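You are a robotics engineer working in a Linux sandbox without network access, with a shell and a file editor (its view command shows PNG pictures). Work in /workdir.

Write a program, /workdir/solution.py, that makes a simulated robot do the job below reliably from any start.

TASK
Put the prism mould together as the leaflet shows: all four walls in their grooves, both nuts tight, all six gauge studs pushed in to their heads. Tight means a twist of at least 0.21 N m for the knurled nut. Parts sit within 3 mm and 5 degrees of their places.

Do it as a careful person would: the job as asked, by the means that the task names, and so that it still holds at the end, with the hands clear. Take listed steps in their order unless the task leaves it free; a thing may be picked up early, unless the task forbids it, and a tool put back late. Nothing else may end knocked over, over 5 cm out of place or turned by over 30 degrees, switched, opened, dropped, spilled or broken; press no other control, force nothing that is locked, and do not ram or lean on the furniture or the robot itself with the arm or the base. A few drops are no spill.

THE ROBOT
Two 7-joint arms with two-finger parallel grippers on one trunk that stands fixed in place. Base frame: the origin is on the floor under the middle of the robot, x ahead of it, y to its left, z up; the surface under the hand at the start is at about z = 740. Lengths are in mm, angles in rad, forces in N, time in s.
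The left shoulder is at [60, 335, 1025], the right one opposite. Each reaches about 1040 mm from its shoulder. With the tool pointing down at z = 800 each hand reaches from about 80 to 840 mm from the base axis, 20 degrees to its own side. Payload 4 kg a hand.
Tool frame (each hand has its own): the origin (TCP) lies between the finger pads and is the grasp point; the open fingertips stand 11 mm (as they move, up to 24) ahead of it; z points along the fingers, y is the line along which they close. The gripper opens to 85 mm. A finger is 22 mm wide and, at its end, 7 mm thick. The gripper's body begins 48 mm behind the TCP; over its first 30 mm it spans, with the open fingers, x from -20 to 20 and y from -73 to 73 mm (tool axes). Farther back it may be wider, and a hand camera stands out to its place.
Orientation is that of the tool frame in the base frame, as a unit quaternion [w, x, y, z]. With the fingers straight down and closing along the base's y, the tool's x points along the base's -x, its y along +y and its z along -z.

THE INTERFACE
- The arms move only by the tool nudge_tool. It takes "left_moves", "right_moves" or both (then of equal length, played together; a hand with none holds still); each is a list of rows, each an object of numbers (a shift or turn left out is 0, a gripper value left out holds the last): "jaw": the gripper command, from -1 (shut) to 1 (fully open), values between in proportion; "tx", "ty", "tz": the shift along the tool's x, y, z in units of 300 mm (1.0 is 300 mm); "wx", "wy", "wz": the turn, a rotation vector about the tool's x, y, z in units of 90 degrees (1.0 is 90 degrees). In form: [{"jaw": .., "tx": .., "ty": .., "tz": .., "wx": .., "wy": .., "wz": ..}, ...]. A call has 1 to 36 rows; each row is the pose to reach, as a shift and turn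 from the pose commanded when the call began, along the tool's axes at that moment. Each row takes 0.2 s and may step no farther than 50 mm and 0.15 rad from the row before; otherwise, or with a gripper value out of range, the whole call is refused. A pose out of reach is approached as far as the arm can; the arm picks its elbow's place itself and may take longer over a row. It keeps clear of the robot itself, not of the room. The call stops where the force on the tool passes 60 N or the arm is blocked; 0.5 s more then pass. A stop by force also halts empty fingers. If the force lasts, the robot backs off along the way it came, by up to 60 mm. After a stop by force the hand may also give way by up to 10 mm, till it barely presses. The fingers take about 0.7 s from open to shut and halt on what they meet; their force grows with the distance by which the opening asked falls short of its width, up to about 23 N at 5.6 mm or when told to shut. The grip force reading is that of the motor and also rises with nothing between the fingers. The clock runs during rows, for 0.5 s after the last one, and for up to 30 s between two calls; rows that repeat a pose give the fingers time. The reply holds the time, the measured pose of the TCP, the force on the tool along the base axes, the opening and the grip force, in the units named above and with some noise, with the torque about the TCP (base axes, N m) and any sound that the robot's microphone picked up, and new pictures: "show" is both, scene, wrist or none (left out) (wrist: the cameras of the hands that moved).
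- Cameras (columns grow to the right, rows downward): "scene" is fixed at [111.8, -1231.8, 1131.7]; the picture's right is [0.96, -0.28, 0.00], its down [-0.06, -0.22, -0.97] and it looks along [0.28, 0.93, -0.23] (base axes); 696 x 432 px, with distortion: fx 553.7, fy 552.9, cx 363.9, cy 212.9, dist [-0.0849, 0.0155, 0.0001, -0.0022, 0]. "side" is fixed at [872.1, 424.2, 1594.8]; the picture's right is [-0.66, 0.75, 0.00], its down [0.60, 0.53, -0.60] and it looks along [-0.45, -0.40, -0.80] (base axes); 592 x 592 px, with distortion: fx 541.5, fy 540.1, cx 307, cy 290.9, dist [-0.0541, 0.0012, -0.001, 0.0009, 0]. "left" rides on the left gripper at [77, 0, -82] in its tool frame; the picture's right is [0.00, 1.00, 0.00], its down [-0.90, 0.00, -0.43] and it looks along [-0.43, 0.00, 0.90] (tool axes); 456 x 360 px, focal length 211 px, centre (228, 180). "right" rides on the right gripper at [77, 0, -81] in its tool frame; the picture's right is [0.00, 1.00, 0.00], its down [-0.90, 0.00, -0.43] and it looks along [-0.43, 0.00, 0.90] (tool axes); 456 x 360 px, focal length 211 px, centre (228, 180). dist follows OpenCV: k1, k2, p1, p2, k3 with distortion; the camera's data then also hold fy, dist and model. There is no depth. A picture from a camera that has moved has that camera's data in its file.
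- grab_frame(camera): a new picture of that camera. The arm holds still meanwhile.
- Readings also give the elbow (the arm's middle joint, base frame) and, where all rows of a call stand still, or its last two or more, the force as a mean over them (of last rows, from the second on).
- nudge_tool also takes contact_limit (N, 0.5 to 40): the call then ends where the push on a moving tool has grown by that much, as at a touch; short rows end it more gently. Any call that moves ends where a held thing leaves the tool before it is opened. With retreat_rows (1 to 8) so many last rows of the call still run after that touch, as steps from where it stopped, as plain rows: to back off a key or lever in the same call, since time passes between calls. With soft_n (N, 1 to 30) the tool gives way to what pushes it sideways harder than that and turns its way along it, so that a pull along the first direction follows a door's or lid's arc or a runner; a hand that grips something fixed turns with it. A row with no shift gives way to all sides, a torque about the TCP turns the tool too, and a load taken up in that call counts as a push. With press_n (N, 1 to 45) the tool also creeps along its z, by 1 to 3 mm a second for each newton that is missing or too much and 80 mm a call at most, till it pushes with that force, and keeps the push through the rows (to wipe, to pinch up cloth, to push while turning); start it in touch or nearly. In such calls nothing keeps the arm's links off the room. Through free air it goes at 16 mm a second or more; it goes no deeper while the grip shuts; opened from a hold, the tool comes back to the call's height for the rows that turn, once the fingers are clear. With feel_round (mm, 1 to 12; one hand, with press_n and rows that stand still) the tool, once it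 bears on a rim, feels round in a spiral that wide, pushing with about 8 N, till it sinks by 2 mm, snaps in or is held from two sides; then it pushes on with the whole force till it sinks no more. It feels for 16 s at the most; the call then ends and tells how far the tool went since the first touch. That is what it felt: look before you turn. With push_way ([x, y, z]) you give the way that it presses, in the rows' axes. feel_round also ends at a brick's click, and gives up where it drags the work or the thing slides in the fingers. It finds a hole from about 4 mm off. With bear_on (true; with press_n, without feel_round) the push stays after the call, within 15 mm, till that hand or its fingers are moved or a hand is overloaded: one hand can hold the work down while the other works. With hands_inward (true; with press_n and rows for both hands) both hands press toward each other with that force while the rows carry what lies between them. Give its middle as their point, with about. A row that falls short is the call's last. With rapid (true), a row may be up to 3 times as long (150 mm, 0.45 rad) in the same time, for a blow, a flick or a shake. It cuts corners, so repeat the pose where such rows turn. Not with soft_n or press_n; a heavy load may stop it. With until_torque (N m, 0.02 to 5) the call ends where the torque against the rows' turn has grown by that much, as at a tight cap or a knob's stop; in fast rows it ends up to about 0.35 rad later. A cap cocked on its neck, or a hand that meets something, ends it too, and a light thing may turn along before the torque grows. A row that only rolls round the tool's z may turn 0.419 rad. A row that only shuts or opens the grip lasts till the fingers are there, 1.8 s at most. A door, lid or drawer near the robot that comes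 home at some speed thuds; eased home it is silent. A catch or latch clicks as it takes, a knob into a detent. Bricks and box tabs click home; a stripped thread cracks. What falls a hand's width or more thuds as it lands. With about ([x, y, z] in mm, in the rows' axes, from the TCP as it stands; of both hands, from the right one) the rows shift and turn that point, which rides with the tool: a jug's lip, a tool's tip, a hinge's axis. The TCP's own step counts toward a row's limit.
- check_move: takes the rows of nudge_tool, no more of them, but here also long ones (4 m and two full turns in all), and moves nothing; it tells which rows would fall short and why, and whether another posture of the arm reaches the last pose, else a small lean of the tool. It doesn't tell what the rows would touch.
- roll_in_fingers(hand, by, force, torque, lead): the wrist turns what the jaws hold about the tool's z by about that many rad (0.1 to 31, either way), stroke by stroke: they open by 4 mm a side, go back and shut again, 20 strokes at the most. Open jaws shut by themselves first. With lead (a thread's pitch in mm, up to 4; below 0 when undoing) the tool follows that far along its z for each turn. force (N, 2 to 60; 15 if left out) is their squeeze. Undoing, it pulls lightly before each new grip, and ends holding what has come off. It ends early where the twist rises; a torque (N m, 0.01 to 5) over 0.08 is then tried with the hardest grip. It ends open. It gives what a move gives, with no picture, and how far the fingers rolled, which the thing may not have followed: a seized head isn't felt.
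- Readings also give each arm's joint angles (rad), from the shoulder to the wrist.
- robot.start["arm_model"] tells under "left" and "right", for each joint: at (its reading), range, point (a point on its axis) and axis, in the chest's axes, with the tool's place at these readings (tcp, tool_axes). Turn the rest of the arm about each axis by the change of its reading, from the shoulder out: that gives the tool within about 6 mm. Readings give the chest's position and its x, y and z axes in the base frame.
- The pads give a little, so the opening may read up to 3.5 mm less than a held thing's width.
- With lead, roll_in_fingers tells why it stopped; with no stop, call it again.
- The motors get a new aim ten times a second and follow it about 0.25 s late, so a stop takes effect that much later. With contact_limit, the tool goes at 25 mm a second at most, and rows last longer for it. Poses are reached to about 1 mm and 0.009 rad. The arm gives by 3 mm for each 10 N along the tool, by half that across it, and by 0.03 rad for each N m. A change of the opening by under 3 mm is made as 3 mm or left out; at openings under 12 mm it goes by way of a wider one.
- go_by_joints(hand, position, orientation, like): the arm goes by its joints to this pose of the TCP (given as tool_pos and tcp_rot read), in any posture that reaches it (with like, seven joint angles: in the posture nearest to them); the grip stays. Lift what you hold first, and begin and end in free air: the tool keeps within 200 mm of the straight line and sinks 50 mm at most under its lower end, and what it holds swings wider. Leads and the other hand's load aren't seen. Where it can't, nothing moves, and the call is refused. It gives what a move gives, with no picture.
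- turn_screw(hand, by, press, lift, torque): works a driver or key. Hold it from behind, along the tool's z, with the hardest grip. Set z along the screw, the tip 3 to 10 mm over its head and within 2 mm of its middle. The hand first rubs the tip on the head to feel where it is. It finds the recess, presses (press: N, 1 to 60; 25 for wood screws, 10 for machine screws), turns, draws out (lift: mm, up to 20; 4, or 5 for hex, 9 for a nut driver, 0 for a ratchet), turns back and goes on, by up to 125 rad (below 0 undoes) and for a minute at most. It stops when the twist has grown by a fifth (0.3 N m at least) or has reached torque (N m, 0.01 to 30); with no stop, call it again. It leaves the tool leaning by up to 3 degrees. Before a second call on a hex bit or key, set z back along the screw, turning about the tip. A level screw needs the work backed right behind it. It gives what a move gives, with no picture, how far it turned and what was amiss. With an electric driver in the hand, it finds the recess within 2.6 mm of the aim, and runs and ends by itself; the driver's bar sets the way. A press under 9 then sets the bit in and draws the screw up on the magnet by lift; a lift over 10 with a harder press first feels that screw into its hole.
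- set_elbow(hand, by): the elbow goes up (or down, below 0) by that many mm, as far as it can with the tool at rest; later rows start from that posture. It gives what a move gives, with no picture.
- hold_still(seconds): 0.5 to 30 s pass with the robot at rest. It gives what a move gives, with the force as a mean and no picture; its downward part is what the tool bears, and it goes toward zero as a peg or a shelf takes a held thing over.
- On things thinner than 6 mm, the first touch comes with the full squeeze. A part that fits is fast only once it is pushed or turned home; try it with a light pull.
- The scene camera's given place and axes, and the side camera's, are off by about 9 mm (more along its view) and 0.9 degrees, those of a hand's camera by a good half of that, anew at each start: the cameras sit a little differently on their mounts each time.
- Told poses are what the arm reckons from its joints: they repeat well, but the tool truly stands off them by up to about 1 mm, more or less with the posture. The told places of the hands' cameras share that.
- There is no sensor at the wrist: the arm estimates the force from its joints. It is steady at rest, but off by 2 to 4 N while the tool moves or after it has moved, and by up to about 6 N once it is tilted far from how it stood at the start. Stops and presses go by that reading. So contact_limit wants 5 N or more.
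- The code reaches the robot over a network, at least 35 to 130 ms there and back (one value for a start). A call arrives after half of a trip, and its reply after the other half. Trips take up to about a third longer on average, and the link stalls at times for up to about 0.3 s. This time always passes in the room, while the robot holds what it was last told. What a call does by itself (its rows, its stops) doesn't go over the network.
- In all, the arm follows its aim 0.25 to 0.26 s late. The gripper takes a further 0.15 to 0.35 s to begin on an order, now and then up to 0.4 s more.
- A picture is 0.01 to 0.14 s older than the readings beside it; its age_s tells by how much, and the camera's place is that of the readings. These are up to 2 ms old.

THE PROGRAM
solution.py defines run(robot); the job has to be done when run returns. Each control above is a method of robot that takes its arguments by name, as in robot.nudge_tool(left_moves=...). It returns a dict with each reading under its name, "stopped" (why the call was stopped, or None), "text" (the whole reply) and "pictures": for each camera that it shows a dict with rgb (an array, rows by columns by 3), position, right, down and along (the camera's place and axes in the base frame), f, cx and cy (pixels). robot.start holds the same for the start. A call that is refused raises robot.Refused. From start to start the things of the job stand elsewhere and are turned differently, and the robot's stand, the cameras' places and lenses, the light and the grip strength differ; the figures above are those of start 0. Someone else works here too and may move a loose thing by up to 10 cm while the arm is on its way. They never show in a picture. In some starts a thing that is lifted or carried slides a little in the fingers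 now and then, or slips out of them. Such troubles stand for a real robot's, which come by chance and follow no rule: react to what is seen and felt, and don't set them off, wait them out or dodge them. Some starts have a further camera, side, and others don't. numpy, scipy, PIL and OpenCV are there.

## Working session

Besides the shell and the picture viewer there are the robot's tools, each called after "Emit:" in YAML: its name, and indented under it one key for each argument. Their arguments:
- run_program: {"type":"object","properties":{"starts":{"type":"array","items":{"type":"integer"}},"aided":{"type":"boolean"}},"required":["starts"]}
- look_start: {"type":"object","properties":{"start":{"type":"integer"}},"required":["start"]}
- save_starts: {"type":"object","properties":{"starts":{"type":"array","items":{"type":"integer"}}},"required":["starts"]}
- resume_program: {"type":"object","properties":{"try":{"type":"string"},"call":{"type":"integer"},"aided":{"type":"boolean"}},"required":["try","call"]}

Start 0 reads:
time: 0.0
left_tool_pos: [436.4, 145.4, 1062.1]
left_tcp_rot: [0.0, 0.0, 1.0, 0.0]
left_ft_force: [0.0, 0.0, 0.0]
left_moment: [0.0, 0.0, 0.0]
left_grip_width: 85.3
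left_gripper_force: 0.0
left_joint angles: [-0.031, 0.339, -0.686, 1.477, 0.216, 1.403, 2.48]
left_elbow: [196.0, 341.0, 1423.0]
right_tool_pos: [482.0, -250.1, 1025.4]
right_tcp_rot: [0.0, 0.0, 1.0, 0.001]
right_ft_force: [0.0, 0.0, 0.0]
right_moment: [0.0, 0.0, 0.0]
right_grip_width: 85.3
right_gripper_force: 0.1
right_joint angles: [-0.538, 0.565, -1.187, 1.529, 0.527, 1.403, 2.459]
right_elbow: [243.9, -450.9, 1383.1]
chest position: [-0.1, 0.0, 1024.9]
chest axes: [[1.0, -0.0002, 0.0], [0.0002, 1.0, 0.0], [0.0, 0.0, 1.0]]
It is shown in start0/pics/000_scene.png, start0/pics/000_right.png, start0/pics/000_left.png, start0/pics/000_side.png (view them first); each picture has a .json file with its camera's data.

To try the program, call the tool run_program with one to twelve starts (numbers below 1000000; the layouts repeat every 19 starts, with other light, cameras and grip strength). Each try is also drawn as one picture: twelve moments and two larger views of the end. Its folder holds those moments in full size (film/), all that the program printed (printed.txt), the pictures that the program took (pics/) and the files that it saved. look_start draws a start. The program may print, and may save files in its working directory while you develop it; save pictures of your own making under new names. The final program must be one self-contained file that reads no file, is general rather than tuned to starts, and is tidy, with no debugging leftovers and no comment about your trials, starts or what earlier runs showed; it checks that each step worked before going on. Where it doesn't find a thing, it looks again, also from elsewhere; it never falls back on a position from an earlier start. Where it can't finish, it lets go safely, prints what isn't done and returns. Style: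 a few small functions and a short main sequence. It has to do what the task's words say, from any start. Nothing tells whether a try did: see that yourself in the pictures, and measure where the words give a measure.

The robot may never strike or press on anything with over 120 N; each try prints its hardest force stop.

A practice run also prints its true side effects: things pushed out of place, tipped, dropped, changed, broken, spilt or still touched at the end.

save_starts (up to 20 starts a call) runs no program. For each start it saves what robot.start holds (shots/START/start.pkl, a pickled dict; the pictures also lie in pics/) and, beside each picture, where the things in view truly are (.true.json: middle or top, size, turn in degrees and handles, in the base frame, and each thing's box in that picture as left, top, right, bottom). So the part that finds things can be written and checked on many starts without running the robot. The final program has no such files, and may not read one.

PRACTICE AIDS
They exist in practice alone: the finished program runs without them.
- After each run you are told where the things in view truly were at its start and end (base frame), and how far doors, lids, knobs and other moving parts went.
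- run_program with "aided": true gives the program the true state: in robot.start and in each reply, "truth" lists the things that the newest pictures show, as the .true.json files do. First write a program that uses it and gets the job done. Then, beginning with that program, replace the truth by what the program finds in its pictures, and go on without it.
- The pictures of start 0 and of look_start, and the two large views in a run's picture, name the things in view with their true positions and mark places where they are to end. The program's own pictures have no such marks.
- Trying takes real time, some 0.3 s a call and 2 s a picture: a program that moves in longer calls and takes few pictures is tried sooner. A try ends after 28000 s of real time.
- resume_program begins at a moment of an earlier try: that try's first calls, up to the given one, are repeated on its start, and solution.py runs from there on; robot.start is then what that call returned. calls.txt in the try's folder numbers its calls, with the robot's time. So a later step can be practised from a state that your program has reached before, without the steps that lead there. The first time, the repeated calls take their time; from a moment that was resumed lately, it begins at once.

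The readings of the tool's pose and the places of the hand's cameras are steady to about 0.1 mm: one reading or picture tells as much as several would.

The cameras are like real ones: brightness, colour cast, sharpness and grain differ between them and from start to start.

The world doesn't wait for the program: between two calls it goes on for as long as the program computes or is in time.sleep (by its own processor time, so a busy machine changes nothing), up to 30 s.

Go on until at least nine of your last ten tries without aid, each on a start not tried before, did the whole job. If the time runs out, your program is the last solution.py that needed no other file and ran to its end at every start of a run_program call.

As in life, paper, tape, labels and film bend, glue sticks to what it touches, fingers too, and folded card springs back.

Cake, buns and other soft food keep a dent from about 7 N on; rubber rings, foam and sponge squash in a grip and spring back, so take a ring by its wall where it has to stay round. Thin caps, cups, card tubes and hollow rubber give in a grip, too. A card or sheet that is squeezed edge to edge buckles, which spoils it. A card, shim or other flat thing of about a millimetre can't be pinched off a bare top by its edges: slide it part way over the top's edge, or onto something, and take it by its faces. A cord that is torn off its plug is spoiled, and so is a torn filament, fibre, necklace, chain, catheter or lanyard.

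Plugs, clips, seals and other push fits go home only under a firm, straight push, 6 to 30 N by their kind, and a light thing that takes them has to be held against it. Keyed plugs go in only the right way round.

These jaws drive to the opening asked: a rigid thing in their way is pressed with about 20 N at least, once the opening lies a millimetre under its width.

```bash
cd /workdir; ls -laR . | head -60; nproc; free -g; python3 -c "import cv2, scipy, numpy; print(cv2.__version__, scipy.__version__, numpy.__version__)"
```

```text
.:
total 16
drwxr-xr-x  4 agent agent 4096 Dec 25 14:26 .
drwxr-xr-x 22 root  root  4096 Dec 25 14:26 ..
drwxr-xr-x  2 agent agent 4096 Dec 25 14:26 pics
drwxr-xr-x  3 agent agent 4096 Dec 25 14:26 start0

./pics:
total 8
drwxr-xr-x 2 agent agent 4096 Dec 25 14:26 .
drwxr-xr-x 4 agent agent 4096 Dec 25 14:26 ..

./start0:
total 12
drwxr-xr-x 3 agent agent 4096 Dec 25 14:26 .
drwxr-xr-x 4 agent agent 4096 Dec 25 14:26 ..
drwxr-xr-x 2 agent agent 4096 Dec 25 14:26 pics

./start0/pics:
total 1432
drwxr-xr-x 2 agent agent   4096 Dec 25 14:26 .
drwxr-xr-x 3 agent agent   4096 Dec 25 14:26 ..
-rw-r--r-- 1 agent agent    195 Jan  1  1970 000_left.json
-rw-r--r-- 1 agent agent 239816 Jan  1  1970 000_left.png
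-rw-r--r-- 1 agent agent    195 Jan  1  1970 000_right.json
-rw-r--r-- 1 agent agent 234043 Jan  1  1970 000_right.png
-rw-r--r-- 1 agent agent    276 Jan  1  1970 000_scene.json
-rw-r--r-- 1 agent agent 388485 Jan  1  1970 000_scene.png
-rw-r--r-- 1 agent agent    273 Jan  1  1970 000_side.json
-rw-r--r-- 1 agent agent 569689 Jan  1  1970 000_side.png
2
               total        used        free      shared  buff/cache   available
Mem:               3           0           3           0           0           3
Swap:              0           0           0
4.12.0 1.16.1 2.3.5
```

View /workdir/start0/pics/000_scene.png

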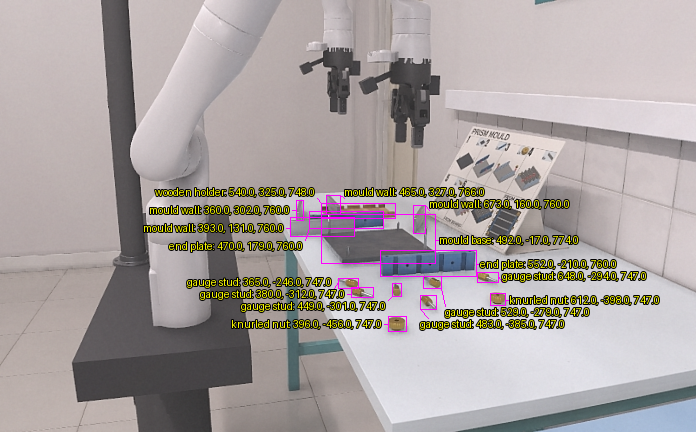

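View /workdir/start0/pics/000_right.png

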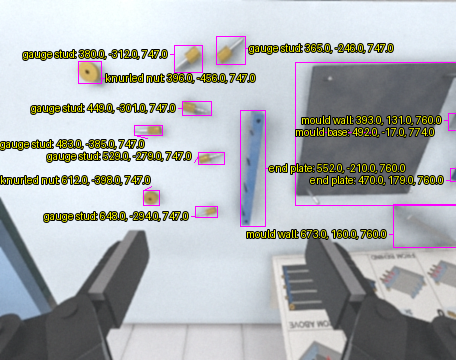

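View /workdir/start0/pics/000_left.png

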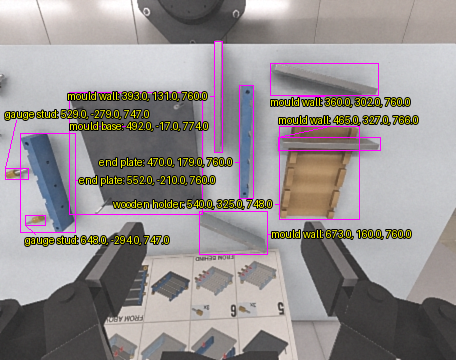

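View /workdir/start0/pics/000_side.png

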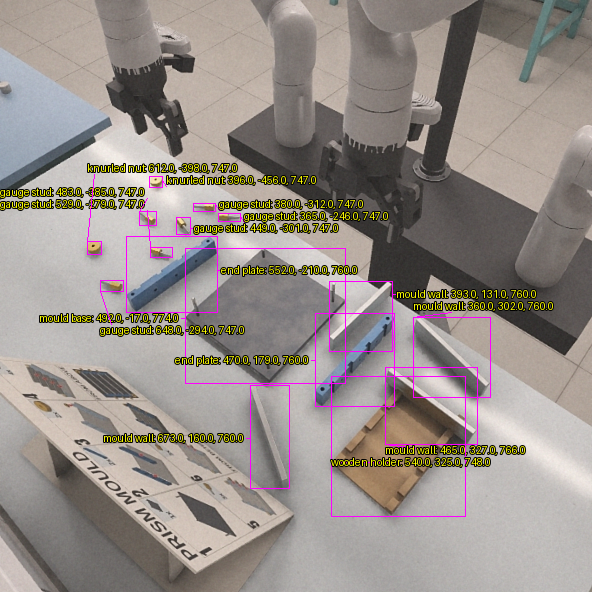

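Emit:
save_starts:
  starts: [0,1,2,3,4,5,6,7,8,9,10,11,12,13,14,15,16,17,18]

```text
shots/0: start.pkl, pics/000_scene.true.json, pics/000_right.true.json, pics/000_left.true.json, pics/000_side.true.json
shots/1: start.pkl, pics/000_scene.true.json, pics/000_right.true.json, pics/000_left.true.json, pics/000_side.true.json
shots/2: start.pkl, pics/000_scene.true.json, pics/000_right.true.json, pics/000_left.true.json, pics/000_side.true.json
shots/3: start.pkl, pics/000_scene.true.json, pics/000_right.true.json, pics/000_left.true.json, pics/000_side.true.json
shots/4: start.pkl, pics/000_scene.true.json, pics/000_right.true.json, pics/000_left.true.json, pics/000_side.true.json
shots/5: start.pkl, pics/000_scene.true.json, pics/000_right.true.json, pics/000_left.true.json, pics/000_side.true.json
shots/6: start.pkl, pics/000_scene.true.json, pics/000_right.true.json, pics/000_left.true.json, pics/000_side.true.json
shots/7: start.pkl, pics/000_scene.true.json, pics/000_right.true.json, pics/000_left.true.json, pics/000_side.true.json
shots/8: start.pkl, pics/000_scene.true.json, pics/000_right.true.json, pics/000_left.true.json, pics/000_side.true.json
shots/9: start.pkl, pics/000_scene.true.json, pics/000_right.true.json, pics/000_left.true.json, pics/000_side.true.json
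shots/10: start.pkl, pics/000_scene.true.json, pics/000_right.true.json, pics/000_left.true.json, pics/000_side.true.json
shots/11: start.pkl, pics/000_scene.true.json, pics/000_right.true.json, pics/000_left.true.json, pics/000_side.true.json
shots/12: start.pkl, pics/000_scene.true.json, pics/000_right.true.json, pics/000_left.true.json, pics/000_side.true.json
shots/13: start.pkl, pics/000_scene.true.json, pics/000_right.true.json, pics/000_left.true.json, pics/000_side.true.json
shots/14: start.pkl, pics/000_scene.true.json, pics/000_right.true.json, pics/000_left.true.json, pics/000_side.true.json
shots/15: start.pkl, pics/000_scene.true.json, pics/000_right.true.json, pics/000_left.true.json, pics/000_side.true.json
shots/16: start.pkl, pics/000_scene.true.json, pics/000_right.true.json, pics/000_left.true.json, pics/000_side.true.json
shots/17: start.pkl, pics/000_scene.true.json, pics/000_right.true.json, pics/000_left.true.json, pics/000_side.true.json
shots/18: start.pkl, pics/000_scene.true.json, pics/000_right.true.json, pics/000_left.true.json, pics/000_side.true.json
```

```bash
cd /workdir; cat start0/pics/*.json; ls -R shots | head -40; pip list 2>/dev/null
```

```text
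{"position": [360.0, 145.2, 1143.4], "right": [0.0016, 1.0, -0.0002], "down": [0.9028, -0.0014, 0.4301], "along": [0.4301, -0.0009, -0.9028], "f": 211.2, "cx": 228.0, "cy": 180.0, "age_s": 0.111}{"position": [404.8, -249.1, 1106.8], "right": [0.0022, 1.0, 0.0008], "down": [0.9025, -0.0023, 0.4306], "along": [0.4306, -0.0003, -0.9025], "f": 211.2, "cx": 228.0, "cy": 180.0, "age_s": 0.102}{"position": [111.8, -1231.8, 1131.7], "right": [0.9592, -0.2829, 0.0], "down": [-0.0647, -0.2193, -0.9735], "along": [0.2754, 0.9337, -0.2287], "f": 553.7, "cx": 363.9, "cy": 212.9, "fy": 552.9, "dist": [-0.0849, 0.0155, 0.0001, -0.0022, 0], "model": "radial", "age_s": 0.12}{"position": [872.1, 424.2, 1594.8], "right": [-0.6605, 0.7508, 0.0], "down": [0.5988, 0.5268, -0.6033], "along": [-0.453, -0.3985, -0.7975], "f": 541.5, "cx": 307.0, "cy": 290.9, "fy": 540.1, "dist": [-0.0541, 0.0012, -0.001, 0.0009, 0], "model": "radial", "age_s": 0.094}shots:
0
1
10
11
12
13
14
15
16
17
18
2
3
4
5
6
7
8
9

shots/0:
pics
start.pkl

shots/0/pics:
000_left.json
000_left.png
000_left.true.json
000_right.json
000_right.png
000_right.true.json
000_scene.json
000_scene.png
000_scene.true.json
000_side.json
000_side.png
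000_side.true.json

shots/1:
```

```bash
cd /workdir; cat shots/0/pics/000_side.true.json; echo; python3 -c "
import pickle
d=pickle.load(open('shots/0/start.pkl','rb'))
for k,v in d.items():
    if k=='pictures':
        for c,p in v.items(): print(c,{a:(b if a!='rgb' else b.shape) for a,b in p.items()})
    else: print(k,repr(v))
"; python3 --version; python3 -c "import matplotlib"; python3 -c "import torch"; python3 -c "import sklearn"; python3 -c "import numba"; which gcc g++ cc
```

```text
{"time_s": 0.0, "things": [{"name": "mould base", "centre": [492.0, -17.0, 774.0], "size": [210.0, 220.0, 69.0], "yaw": -88.0, "tilt": 0, "foot_top_z": [740.0, 809.0], "box": [185, 248, 345, 383]}, {"name": "end plate", "centre": [552.0, -210.0, 760.0], "size": [16.0, 204.0, 40.0], "yaw": 87.0, "tilt": 0, "foot_top_z": [740.0, 780.0], "box": [126, 236, 217, 312]}, {"name": "end plate", "centre": [470.0, 179.0, 760.0], "size": [16.0, 204.0, 40.0], "yaw": -90.0, "tilt": 0, "foot_top_z": [740.0, 780.0], "box": [315, 313, 394, 406]}, {"name": "mould wall", "centre": [465.0, 327.0, 766.0], "size": [168.0, 10.0, 40.0], "yaw": -92.0, "tilt": 0, "foot_top_z": [746.0, 786.0], "box": [385, 367, 477, 444]}, {"name": "mould wall", "centre": [673.0, 160.0, 760.0], "size": [168.0, 10.0, 40.0], "yaw": -119.0, "tilt": 0, "foot_top_z": [740.0, 780.0], "box": [250, 385, 289, 488]}, {"name": "mould wall", "centre": [360.0, 302.0, 760.0], "size": [168.0, 10.0, 40.0], "yaw": 78.0, "tilt": 0, "foot_top_z": [740.0, 780.0], "box": [413, 317, 490, 397]}, {"name": "mould wall", "centre": [393.0, 131.0, 760.0], "size": [168.0, 10.0, 40.0], "yaw": 178.0, "tilt": 0, "foot_top_z": [740.0, 780.0], "box": [329, 281, 392, 351]}, {"name": "gauge stud", "centre": [365.0, -246.0, 747.0], "size": [14.0, 16.0, 45.0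], "yaw": -53.0, "tilt": 90, "foot_top_z": [740.0, 754.0], "box": [218, 213, 240, 221]}, {"name": "gauge stud", "centre": [449.0, -301.0, 747.0], "size": [14.0, 16.0, 45.0], "yaw": -105.0, "tilt": 90, "foot_top_z": [740.0, 754.0], "box": [176, 217, 190, 234]}, {"name": "gauge stud", "centre": [529.0, -279.0, 747.0], "size": [14.0, 16.0, 45.0], "yaw": -72.0, "tilt": 90, "foot_top_z": [740.0, 754.0], "box": [150, 247, 172, 257]}, {"name": "gauge stud", "centre": [380.0, -312.0, 747.0], "size": [14.0, 16.0, 45.0], "yaw": -55.0, "tilt": 90, "foot_top_z": [740.0, 754.0], "box": [193, 203, 215, 211]}, {"name": "gauge stud", "centre": [483.0, -385.0, 747.0], "size": [14.0, 16.0, 45.0], "yaw": -87.0, "tilt": 90, "foot_top_z": [740.0, 754.0], "box": [139, 211, 156, 225]}, {"name": "gauge stud", "centre": [648.0, -294.0, 747.0], "size": [14.0, 16.0, 45.0], "yaw": -68.0, "tilt": 90, "foot_top_z": [740.0, 754.0], "box": [100, 280, 123, 291]}, {"name": "knurled nut", "centre": [612.0, -398.0, 747.0], "size": [28.0, 28.0, 15.0], "yaw": -148.0, "tilt": 0, "foot_top_z": [740.0, 755.0], "box": [87, 241, 101, 254]}, {"name": "knurled nut", "centre": [396.0, -456.0, 747.0], "size": [28.0, 28.0, 15.0], "yaw": -120.0, "tilt": 0, "foot_top_z": [740.0, 755.0], "box": [149, 176, 162, 187]}, {"name": "wooden holder", "centre": [540.0, 325.0, 748.0], "size": [120.0, 200.0, 16.0], "yaw": -92.0, "tilt": 0, "foot_top_z": [740.0, 756.0], "box": [331, 376, 465, 516]}]}
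stopped None
text 'time: 0.0\nleft_tool_pos: [436.4, 145.4, 1062.1]\nleft_tcp_rot: [0.0, 0.0, 1.0, 0.0]\nleft_ft_force: [0.0, 0.0, 0.0]\nleft_moment: [0.0, 0.0, 0.0]\nleft_grip_width: 85.3\nleft_gripper_force: 0.0\nleft_joint angles: [-0.031, 0.339, -0.686, 1.477, 0.216, 1.403, 2.48]\nleft_elbow: [196.0, 341.0, 1423.0]\nright_tool_pos: [482.0, -250.1, 1025.4]\nright_tcp_rot: [0.0, 0.0, 1.0, 0.001]\nright_ft_force: [0.0, 0.0, 0.0]\nright_moment: [0.0, 0.0, 0.0]\nright_grip_width: 85.3\nright_gripper_force: 0.1\nright_joint angles: [-0.538, 0.565, -1.187, 1.529, 0.527, 1.403, 2.459]\nright_elbow: [243.9, -450.9, 1383.1]\nchest position: [-0.1, 0.0, 1024.9]\nchest axes: [[1.0, -0.0002, 0.0], [0.0002, 1.0, 0.0], [0.0, 0.0, 1.0]]'
time 0.0
left_tool_pos [436.4, 145.4, 1062.1]
left_tcp_rot [0.0, 0.0, 1.0, 0.0]
left_ft_force [0.0, 0.0, 0.0]
left_moment [0.0, 0.0, 0.0]
left_grip_width 85.3
left_gripper_force 0.0
left_joint angles [-0.031, 0.339, -0.686, 1.477, 0.216, 1.403, 2.48]
left_elbow [196.0, 341.0, 1423.0]
right_tool_pos [482.0, -250.1, 1025.4]
right_tcp_rot [0.0, 0.0, 1.0, 0.001]
right_ft_force [0.0, 0.0, 0.0]
right_moment [0.0, 0.0, 0.0]
right_grip_width 85.3
right_gripper_force 0.1
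right_joint angles [-0.538, 0.565, -1.187, 1.529, 0.527, 1.403, 2.459]
right_elbow [243.9, -450.9, 1383.1]
chest position [-0.1, 0.0, 1024.9]
chest axes [[1.0, -0.0002, 0.0], [0.0002, 1.0, 0.0], [0.0, 0.0, 1.0]]
scene {'position': array([  111.8, -1231.8,  1131.7]), 'right': array([ 0.9592, -0.2829,  0.    ]), 'down': array([-0.0647, -0.2193, -0.9735]), 'along': array([ 0.2754,  0.9337, -0.2287]), 'f': 553.7, 'cx': 363.9, 'cy': 212.9, 'fy': 552.9, 'dist': array([-0.0849,  0.0155,  0.0001, -0.0022,  0.    ]), 'model': 'radial', 'age_s': 0.12, 'rgb': (432, 696, 3)}
right {'position': array([ 404.8, -249.1, 1106.8]), 'right': array([2.2e-03, 1.0e+00, 8.0e-04]), 'down': array([ 0.9025, -0.0023,  0.4306]), 'along': array([ 4.306e-01, -3.000e-04, -9.025e-01]), 'f': 211.2, 'cx': 228.0, 'cy': 180.0, 'age_s': 0.102, 'rgb': (360, 456, 3)}
left {'position': array([ 360. ,  145.2, 1143.4]), 'right': array([ 1.6e-03,  1.0e+00, -2.0e-04]), 'down': array([ 0.9028, -0.0014,  0.4301]), 'along': array([ 4.301e-01, -9.000e-04, -9.028e-01]), 'f': 211.2, 'cx': 228.0, 'cy': 180.0, 'age_s': 0.111, 'rgb': (360, 456, 3)}
side {'position': array([ 872.1,  424.2, 1594.8]), 'right': array([-0.6605,  0.7508,  0.    ]), 'down': array([ 0.5988,  0.5268, -0.6033]), 'along': array([-0.453 , -0.3985, -0.7975]), 'f': 541.5, 'cx': 307.0, 'cy': 290.9, 'fy': 540.1, 'dist': array([-0.0541,  0.0012, -0.001 ,  0.0009,  0.    ]), 'model': 'radial', 'age_s': 0.094, 'rgb': (592, 592, 3)}
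arm_model {'left': {'at': [-0.03159, 0.33929, -0.68539, 1.47655, 0.21555, 1.4029, 2.47959], 'range': [[-3.05433, 3.05433], [-2.19911, 2.19911], [-3.05433, 3.05433], [0.03491, 2.53073], [-3.05433, 3.05433], [-2.04204, 2.04204], [-3.05433, 3.05433]], 'point': [[60.0, 330.0, -128.4], [59.8, 335.4, 0.0], [129.6, 344.0, 198.4], [195.9, 341.1, 398.1], [354.4, 209.8, 364.5], [436.7, 145.5, 346.7], [436.5, 145.4, 179.3]], 'axis': [[0.0, 0.0, -1.0], [-0.0316, 0.9995, 0.0], [0.3326, 0.0105, 0.943], [0.5721, 0.7926, -0.2107], [0.7777, -0.6059, -0.1677], [0.6146, 0.7888, 0.0003], [-0.0003, 0.0006, -1.0]], 'slides': [False, False, False, False, False, False, False], 'tcp': [436.5, 145.5, 37.2], 'tool_axes': [[-1.0, -0.0002, 0.0003], [-0.0002, 1.0, 0.0006], [-0.0003, 0.0006, -1.0]]}, 'right': {'at': [-0.53704, 0.56514, -1.1863, 1.52821, 0.52674, 1.40412, 2.45865], 'range': [[-3.05433, 3.05433], [-2.19911, 2.19911], [-3.05433, 3.05433], [0.03491, 2.53073], [-3.05433, 3.05433], [-2.04204, 2.04204], [-3.05433, 3.05433]], 'point': [[60.0, -330.0, -128.4], [57.3, -334.6, 0.0], [150.8, -397.7, 177.7], [244.5, -450.8, 358.5], [401.0, -316.5, 327.3], [482.0, -250.4, 309.9], [481.9, -250.1, 142.4]], 'axis': [[0.0, 0.0, 1.0], [0.5116, 0.8592, 0.0], [-0.4602, 0.274, -0.8445], [-0.4808, 0.7228, 0.4964], [-0.7654, -0.6222, 0.1647], [-0.6307, 0.776, 0.0006], [-0.0006, -0.0013, 1.0]], 'slides': [False, False, False, False, False, False, False], 'tcp': [482.0, -249.9, 0.4], 'tool_axes': [[-1.0, 0.0004, -0.0006], [0.0004, 1.0, 0.0013], [0.0006, 0.0013, -1.0]]}}
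Python 3.13.15Traceback (most recent call last):
  File "<string>", line 1, in <module>
    import matplotlib
ModuleNotFoundError: No module named 'matplotlib'
Traceback (most recent call last):
  File "<string>", line 1, in <module>
    import torch
ModuleNotFoundError: No module named 'torch'
Traceback (most recent call last):
  File "<string>", line 1, in <module>
    import sklearn
ModuleNotFoundError: No module named 'sklearn'
Traceback (most recent call last):
  File "<string>", line 1, in <module>
    import numba
ModuleNotFoundError: No module named 'numba'
which: no gcc in (/usr/local/sbin:/usr/local/bin:/usr/sbin:/usr/bin:/sbin:/bin)
which: no g++ in (/usr/local/sbin:/usr/local/bin:/usr/sbin:/usr/bin:/sbin:/bin)
which: no cc in (/usr/local/sbin:/usr/local/bin:/usr/sbin:/usr/bin:/sbin:/bin)
```

```bash
cd /workdir; mkdir -p dev view; cat > dev/sheet.py <<'E'
import cv2,numpy as np,sys,pickle
def sheet(ims,cols,out,scale=1):
    h=max(i.shape[0] for i in ims);w=max(i.shape[1] for i in ims)
    rows=(len(ims)+cols-1)//cols
    S=np.zeros((rows*h,cols*w,3),np.uint8)
    for k,i in enumerate(ims):
        S[(k//cols)*h:(k//cols)*h+i.shape[0],(k%cols)*w:(k%cols)*w+i.shape[1]]=i
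    if scale!=1:S=cv2.resize(S,None,fx=scale,fy=scale,interpolation=cv2.INTER_CUBIC)
    cv2.imwrite(out,S)
E
python3 -c "
import sys;sys.path.insert(0,'dev')
from sheet import *
ims=[]
for s in range(1,7):
    for c in ['right','left']:
        i=cv2.imread(f'shots/{s}/pics/000_{c}.png');cv2.putText(i,f'{s}{c}',(5,20),0,.6,(0,0,255),2);ims.append(i)
sheet(ims,4,'view/a.png')
ims=[]
for s in range(7,13):
    for c in ['right','left']:
        i=cv2.imread(f'shots/{s}/pics/000_{c}.png');cv2.putText(i,f'{s}{c}',(5,20),0,.6,(0,0,255),2);ims.append(i)
sheet(ims,4,'view/b.png')
ims=[]
for s in range(13,19):
    for c in ['right','left']:
        i=cv2.imread(f'shots/{s}/pics/000_{c}.png');cv2.putText(i,f'{s}{c}',(5,20),0,.6,(0,0,255),2);ims.append(i)
sheet(ims,4,'view/c.png')
"
python3 -c "
import json,pickle
for s in range(19):
    T={}
    for c in ['scene','side','left','right']:
        for t in json.load(open(f'shots/{s}/pics/000_{c}.true.json'))['things']:
            T[(t['name'],tuple(t['centre']))]=t
    d=pickle.load(open(f'shots/{s}/start.pkl','rb'))
    print('START',s,d['left_tool_pos'],d['right_tool_pos'],d['chest position'],{c:(p['rgb'].shape[:2],p['f']) for c,p in d['pictures'].items()})
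    by={}
    for k,t in sorted(T.items()): by.setdefault((t['name'],tuple(t['size'])),[]).append((*[int(x) for x in t['centre']],int(t['yaw'])))
    for k,v in by.items(): print('  ',k[0],[int(x) for x in k[1]],v)
" > view/truth.txt; head -42 view/truth.txt; grep -E "START|base" view/truth.txt
```

```text
START 0 [436.4, 145.4, 1062.1] [482.0, -250.1, 1025.4] [-0.1, 0.0, 1024.9] {'scene': ((432, 696), 553.7), 'right': ((360, 456), 211.2), 'left': ((360, 456), 211.2), 'side': ((592, 592), 541.5)}
   end plate [16, 204, 40] [(470, 179, 760, -90), (552, -210, 760, 87)]
   gauge stud [14, 16, 45] [(365, -246, 747, -53), (380, -312, 747, -55), (449, -301, 747, -105), (483, -385, 747, -87), (529, -279, 747, -72), (648, -294, 747, -68)]
   knurled nut [28, 28, 15] [(396, -456, 747, -120), (612, -398, 747, -148)]
   mould base [210, 220, 69] [(492, -17, 774, -88)]
   mould wall [168, 10, 40] [(360, 302, 760, 78), (393, 131, 760, 178), (465, 327, 766, -92), (673, 160, 760, -119)]
   wooden holder [120, 200, 16] [(540, 325, 748, -92)]
START 1 [479.7, 254.8, 1080.5] [453.8, -71.5, 1058.0] [-0.1, 0.1, 1024.7] {'scene': ((432, 696), 553.7), 'right': ((360, 456), 211.2), 'left': ((360, 456), 211.2), 'side': ((592, 592), 526.5)}
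   end plate [16, 204, 40] [(360, -88, 760, -11), (613, 325, 760, 86)]
   gauge stud [14, 16, 45] [(391, -247, 747, -60), (447, -131, 747, -80), (493, -188, 747, -90), (499, -120, 747, -100), (597, -112, 747, -115), (655, -131, 747, -93)]
   knurled nut [28, 28, 15] [(619, -193, 747, -128), (622, -253, 747, 24)]
   mould base [210, 220, 69] [(565, 91, 774, -77)]
   mould wall [168, 10, 40] [(391, 524, 760, 95), (408, 288, 760, 91), (546, 470, 766, -77), (731, 186, 760, 90)]
   wooden holder [120, 200, 16] [(619, 487, 748, -77)]
START 2 [473.0, 267.9, 1070.2] [514.6, -174.5, 1043.6] [-0.2, -0.1, 1024.7] {'scene': ((432, 696), 553.7), 'right': ((360, 456), 211.2), 'left': ((360, 456), 211.2), 'side': ((592, 592), 765.2)}
   end plate [16, 204, 40] [(455, 207, 760, 6), (562, -67, 760, 111)]
   gauge stud [14, 16, 45] [(470, -181, 747, -100), (521, -198, 747, -97), (597, -279, 747, -98), (693, -217, 747, -53), (751, -264, 747, -59), (767, -68, 747, -65)]
   knurled nut [28, 28, 15] [(665, -341, 747, 157), (702, -289, 747, 96)]
   mould base [210, 220, 69] [(698, 124, 774, -172)]
   mould wall [168, 10, 40] [(571, 420, 766, -91), (601, 302, 760, -178), (671, 418, 766, -91), (811, 382, 760, -122)]
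   wooden holder [120, 200, 16] [(646, 418, 748, -91)]
START 3 [540.1, 318.4, 996.9] [450.0, -94.3, 1037.0] [-0.1, -0.0, 1024.8] {'scene': ((432, 696), 505.6), 'right': ((360, 456), 211.2), 'left': ((360, 456), 211.2), 'side': ((592, 592), 765.2)}
   end plate [16, 204, 40] [(502, 319, 760, 79), (672, -59, 760, -83)]
   gauge stud [14, 16, 45] [(390, -77, 747, -85), (481, -183, 747, -106), (507, -104, 747, -120), (539, -234, 747, -66), (641, -228, 747, -80), (641, -154, 747, -99)]
   knurled nut [28, 28, 15] [(443, -54, 747, 133), (643, -282, 747, 85)]
   mould base [210, 220, 69] [(543, 114, 774, 84)]
   mould wall [168, 10, 40] [(380, 96, 760, 89), (583, 504, 766, -67), (629, 524, 766, -67), (750, 343, 760, -105)]
   wooden holder [120, 200, 16] [(561, 494, 748, -67)]
START 4 [532.7, 106.6, 1000.9] [462.6, -286.0, 1045.0] [0.2, 0.0, 1024.9] {'scene': ((432, 696), 492.6), 'right': ((360, 456), 211.2), 'left': ((360, 456), 211.2), 'side': ((592, 592), 765.2)}
   end plate [16, 204, 40] [(554, -209, 760, -91), (634, 102, 760, -101)]
   gauge stud [14, 16, 45] [(373, -395, 747, -98), (415, -265, 747, -70), (465, -401, 747, -91), (491, -296, 747, -106), (563, -334, 747, -113), (620, -297, 747, -126)]
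   knurled nut [28, 28, 15] [(362, -223, 747, -118), (520, -461, 747, -44)]
   mould base [210, 220, 69] [(534, -59, 774, 91)]
   mould wall [168, 10, 40] [(364, 114, 760, 103), (434, 275, 760, -88), (555, 335, 766, -87), (589, 180, 760, 168)]
   wooden holder [120, 200, 16] [(580, 336, 748, -87)]
START 5 [477.5, 259.7, 1035.3] [438.2, -141.4, 1081.1] [0.1, -0.0, 1024.8] {'scene': ((432, 696), 458.3), 'right': ((360, 456), 211.2), 'left': ((360, 456), 211.2), 'side': ((592, 592), 571.6)}
   end plate [16, 204, 40] [(659, -97, 760, -98), (730, 228, 760, 109)]
   gauge stud [14, 16, 45] [(471, -297, 747, -86), (502, -185, 747, -120), (526, -92, 747, -90), (527, -276, 747, -111), (637, -205, 747, -55), (702, -195, 747, -77)]
   knurled nut [28, 28, 15] [(475, -120, 747, 90), (750, -190, 747, -113)]
   mould base [210, 220, 69] [(598, 56, 774, 87)]
   mould wall [168, 10, 40] [(461, 438, 760, -107), (541, 388, 766, -93), (640, 382, 766, -93), (831, 393, 760, -98)]
   wooden holder [120, 200, 16] [(615, 384, 748, -93)]
START 0 [436.4, 145.4, 1062.1] [482.0, -250.1, 1025.4] [-0.1, 0.0, 1024.9] {'scene': ((432, 696), 553.7), 'right': ((360, 456), 211.2), 'left': ((360, 456), 211.2), 'side': ((592, 592), 541.5)}
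   mould base [210, 220, 69] [(492, -17, 774, -88)]
START 1 [479.7, 254.8, 1080.5] [453.8, -71.5, 1058.0] [-0.1, 0.1, 1024.7] {'scene': ((432, 696), 553.7), 'right': ((360, 456), 211.2), 'left': ((360, 456), 211.2), 'side': ((592, 592), 526.5)}
   mould base [210, 220, 69] [(565, 91, 774, -77)]
START 2 [473.0, 267.9, 1070.2] [514.6, -174.5, 1043.6] [-0.2, -0.1, 1024.7] {'scene': ((432, 696), 553.7), 'right': ((360, 456), 211.2), 'left': ((360, 456), 211.2), 'side': ((592, 592), 765.2)}
   mould base [210, 220, 69] [(698, 124, 774, -172)]
START 3 [540.1, 318.4, 996.9] [450.0, -94.3, 1037.0] [-0.1, -0.0, 1024.8] {'scene': ((432, 696), 505.6), 'right': ((360, 456), 211.2), 'left': ((360, 456), 211.2), 'side': ((592, 592), 765.2)}
   mould base [210, 220, 69] [(543, 114, 774, 84)]
START 4 [532.7, 106.6, 1000.9] [462.6, -286.0, 1045.0] [0.2, 0.0, 1024.9] {'scene': ((432, 696), 492.6), 'right': ((360, 456), 211.2), 'left': ((360, 456), 211.2), 'side': ((592, 592), 765.2)}
   mould base [210, 220, 69] [(534, -59, 774, 91)]
START 5 [477.5, 259.7, 1035.3] [438.2, -141.4, 1081.1] [0.1, -0.0, 1024.8] {'scene': ((432, 696), 458.3), 'right': ((360, 456), 211.2), 'left': ((360, 456), 211.2), 'side': ((592, 592), 571.6)}
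   mould base [210, 220, 69] [(598, 56, 774, 87)]
START 6 [498.4, 379.9, 1027.9] [450.0, -94.4, 1060.6] [-0.1, 0.1, 1024.8] {'scene': ((432, 696), 553.7), 'right': ((360, 456), 211.2), 'left': ((360, 456), 211.2), 'side': ((592, 592), 617.6)}
   mould base [210, 220, 69] [(505, 27, 774, 114)]
START 7 [491.6, 232.5, 1058.7] [510.3, -185.9, 1009.1] [0.1, -0.0, 1024.9] {'scene': ((432, 696), 532.0), 'right': ((360, 456), 211.2), 'left': ((360, 456), 211.2), 'side': ((592, 592), 505.0)}
   mould base [210, 220, 69] [(649, -2, 774, 9)]
START 8 [513.2, 178.1, 1012.1] [493.4, -226.4, 1034.7] [-0.0, 0.0, 1024.7] {'scene': ((432, 696), 553.7), 'right': ((360, 456), 211.2), 'left': ((360, 456), 211.2), 'side': ((592, 592), 515.5)}
   mould base [210, 220, 69] [(640, -39, 774, -90)]
START 9 [444.7, 117.8, 1057.8] [547.0, -306.6, 989.7] [-0.1, 0.2, 1024.8] {'scene': ((432, 696), 461.6), 'right': ((360, 456), 211.2), 'left': ((360, 456), 211.2), 'side': ((592, 592), 550.4)}
   mould base [210, 220, 69] [(491, -19, 774, -94)]
START 10 [415.5, 195.3, 1089.7] [440.0, -133.5, 1086.0] [-0.0, 0.1, 1024.9] {'scene': ((432, 696), 436.2), 'right': ((360, 456), 211.2), 'left': ((360, 456), 211.2), 'side': ((592, 592), 765.2)}
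   mould base [210, 220, 69] [(419, -1, 774, -87)]
START 11 [486.2, 323.1, 1019.3] [452.7, -82.1, 1046.1] [-0.0, -0.0, 1024.9] {'scene': ((432, 696), 553.6), 'right': ((360, 456), 211.2), 'left': ((360, 456), 211.2), 'side': ((592, 592), 588.0)}
   mould base [210, 220, 69] [(586, 86, 774, -90)]
START 12 [428.5, 334.7, 1057.0] [440.9, -130.4, 1088.1] [0.1, 0.0, 1024.7] {'scene': ((432, 696), 553.7), 'right': ((360, 456), 211.2), 'left': ((360, 456), 211.2), 'side': ((592, 592), 525.6)}
   mould base [210, 220, 69] [(612, 142, 774, -91)]
START 13 [498.0, 218.3, 993.7] [434.9, -148.7, 1075.6] [-0.1, 0.1, 1024.8] {'scene': ((432, 696), 516.7), 'right': ((360, 456), 211.2), 'left': ((360, 456), 211.2), 'side': ((592, 592), 533.8)}
   mould base [210, 220, 69] [(569, -7, 774, 17)]
START 14 [477.7, 258.4, 1058.9] [437.8, -140.5, 1065.5] [0.1, -0.0, 1024.7] {'scene': ((432, 696), 519.7), 'right': ((360, 456), 211.2), 'left': ((360, 456), 211.2), 'side': ((592, 592), 547.1)}
   mould base [210, 220, 69] [(525, 36, 774, -90)]
START 15 [514.2, 175.4, 1020.5] [533.8, -330.5, 1000.4] [0.1, -0.1, 1024.6] {'scene': ((432, 696), 531.3), 'right': ((360, 456), 211.2), 'left': ((360, 456), 211.2), 'side': ((592, 592), 765.2)}
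   mould base [210, 220, 69] [(549, -84, 774, -90)]
START 16 [431.0, 158.2, 1050.9] [437.6, -140.9, 1073.5] [-0.1, 0.0, 1024.9] {'scene': ((432, 696), 473.7), 'right': ((360, 456), 211.2), 'left': ((360, 456), 211.2), 'side': ((592, 592), 490.9)}
   mould base [210, 220, 69] [(611, 23, 774, 95)]
START 17 [504.8, 335.8, 1033.4] [373.6, -41.7, 1046.8] [-0.0, 0.0, 1024.7] {'scene': ((432, 696), 458.9), 'right': ((360, 456), 211.2), 'left': ((360, 456), 211.2), 'side': ((592, 592), 542.7)}
   mould base [210, 220, 69] [(487, 127, 774, 103)]
START 18 [516.0, 171.0, 1044.5] [430.9, -161.1, 1091.9] [-0.0, -0.2, 1024.8] {'scene': ((432, 696), 520.5), 'right': ((360, 456), 211.2), 'left': ((360, 456), 211.2), 'side': ((592, 592), 633.6)}
   mould base [210, 220, 69] [(498, -27, 774, -23)]
```

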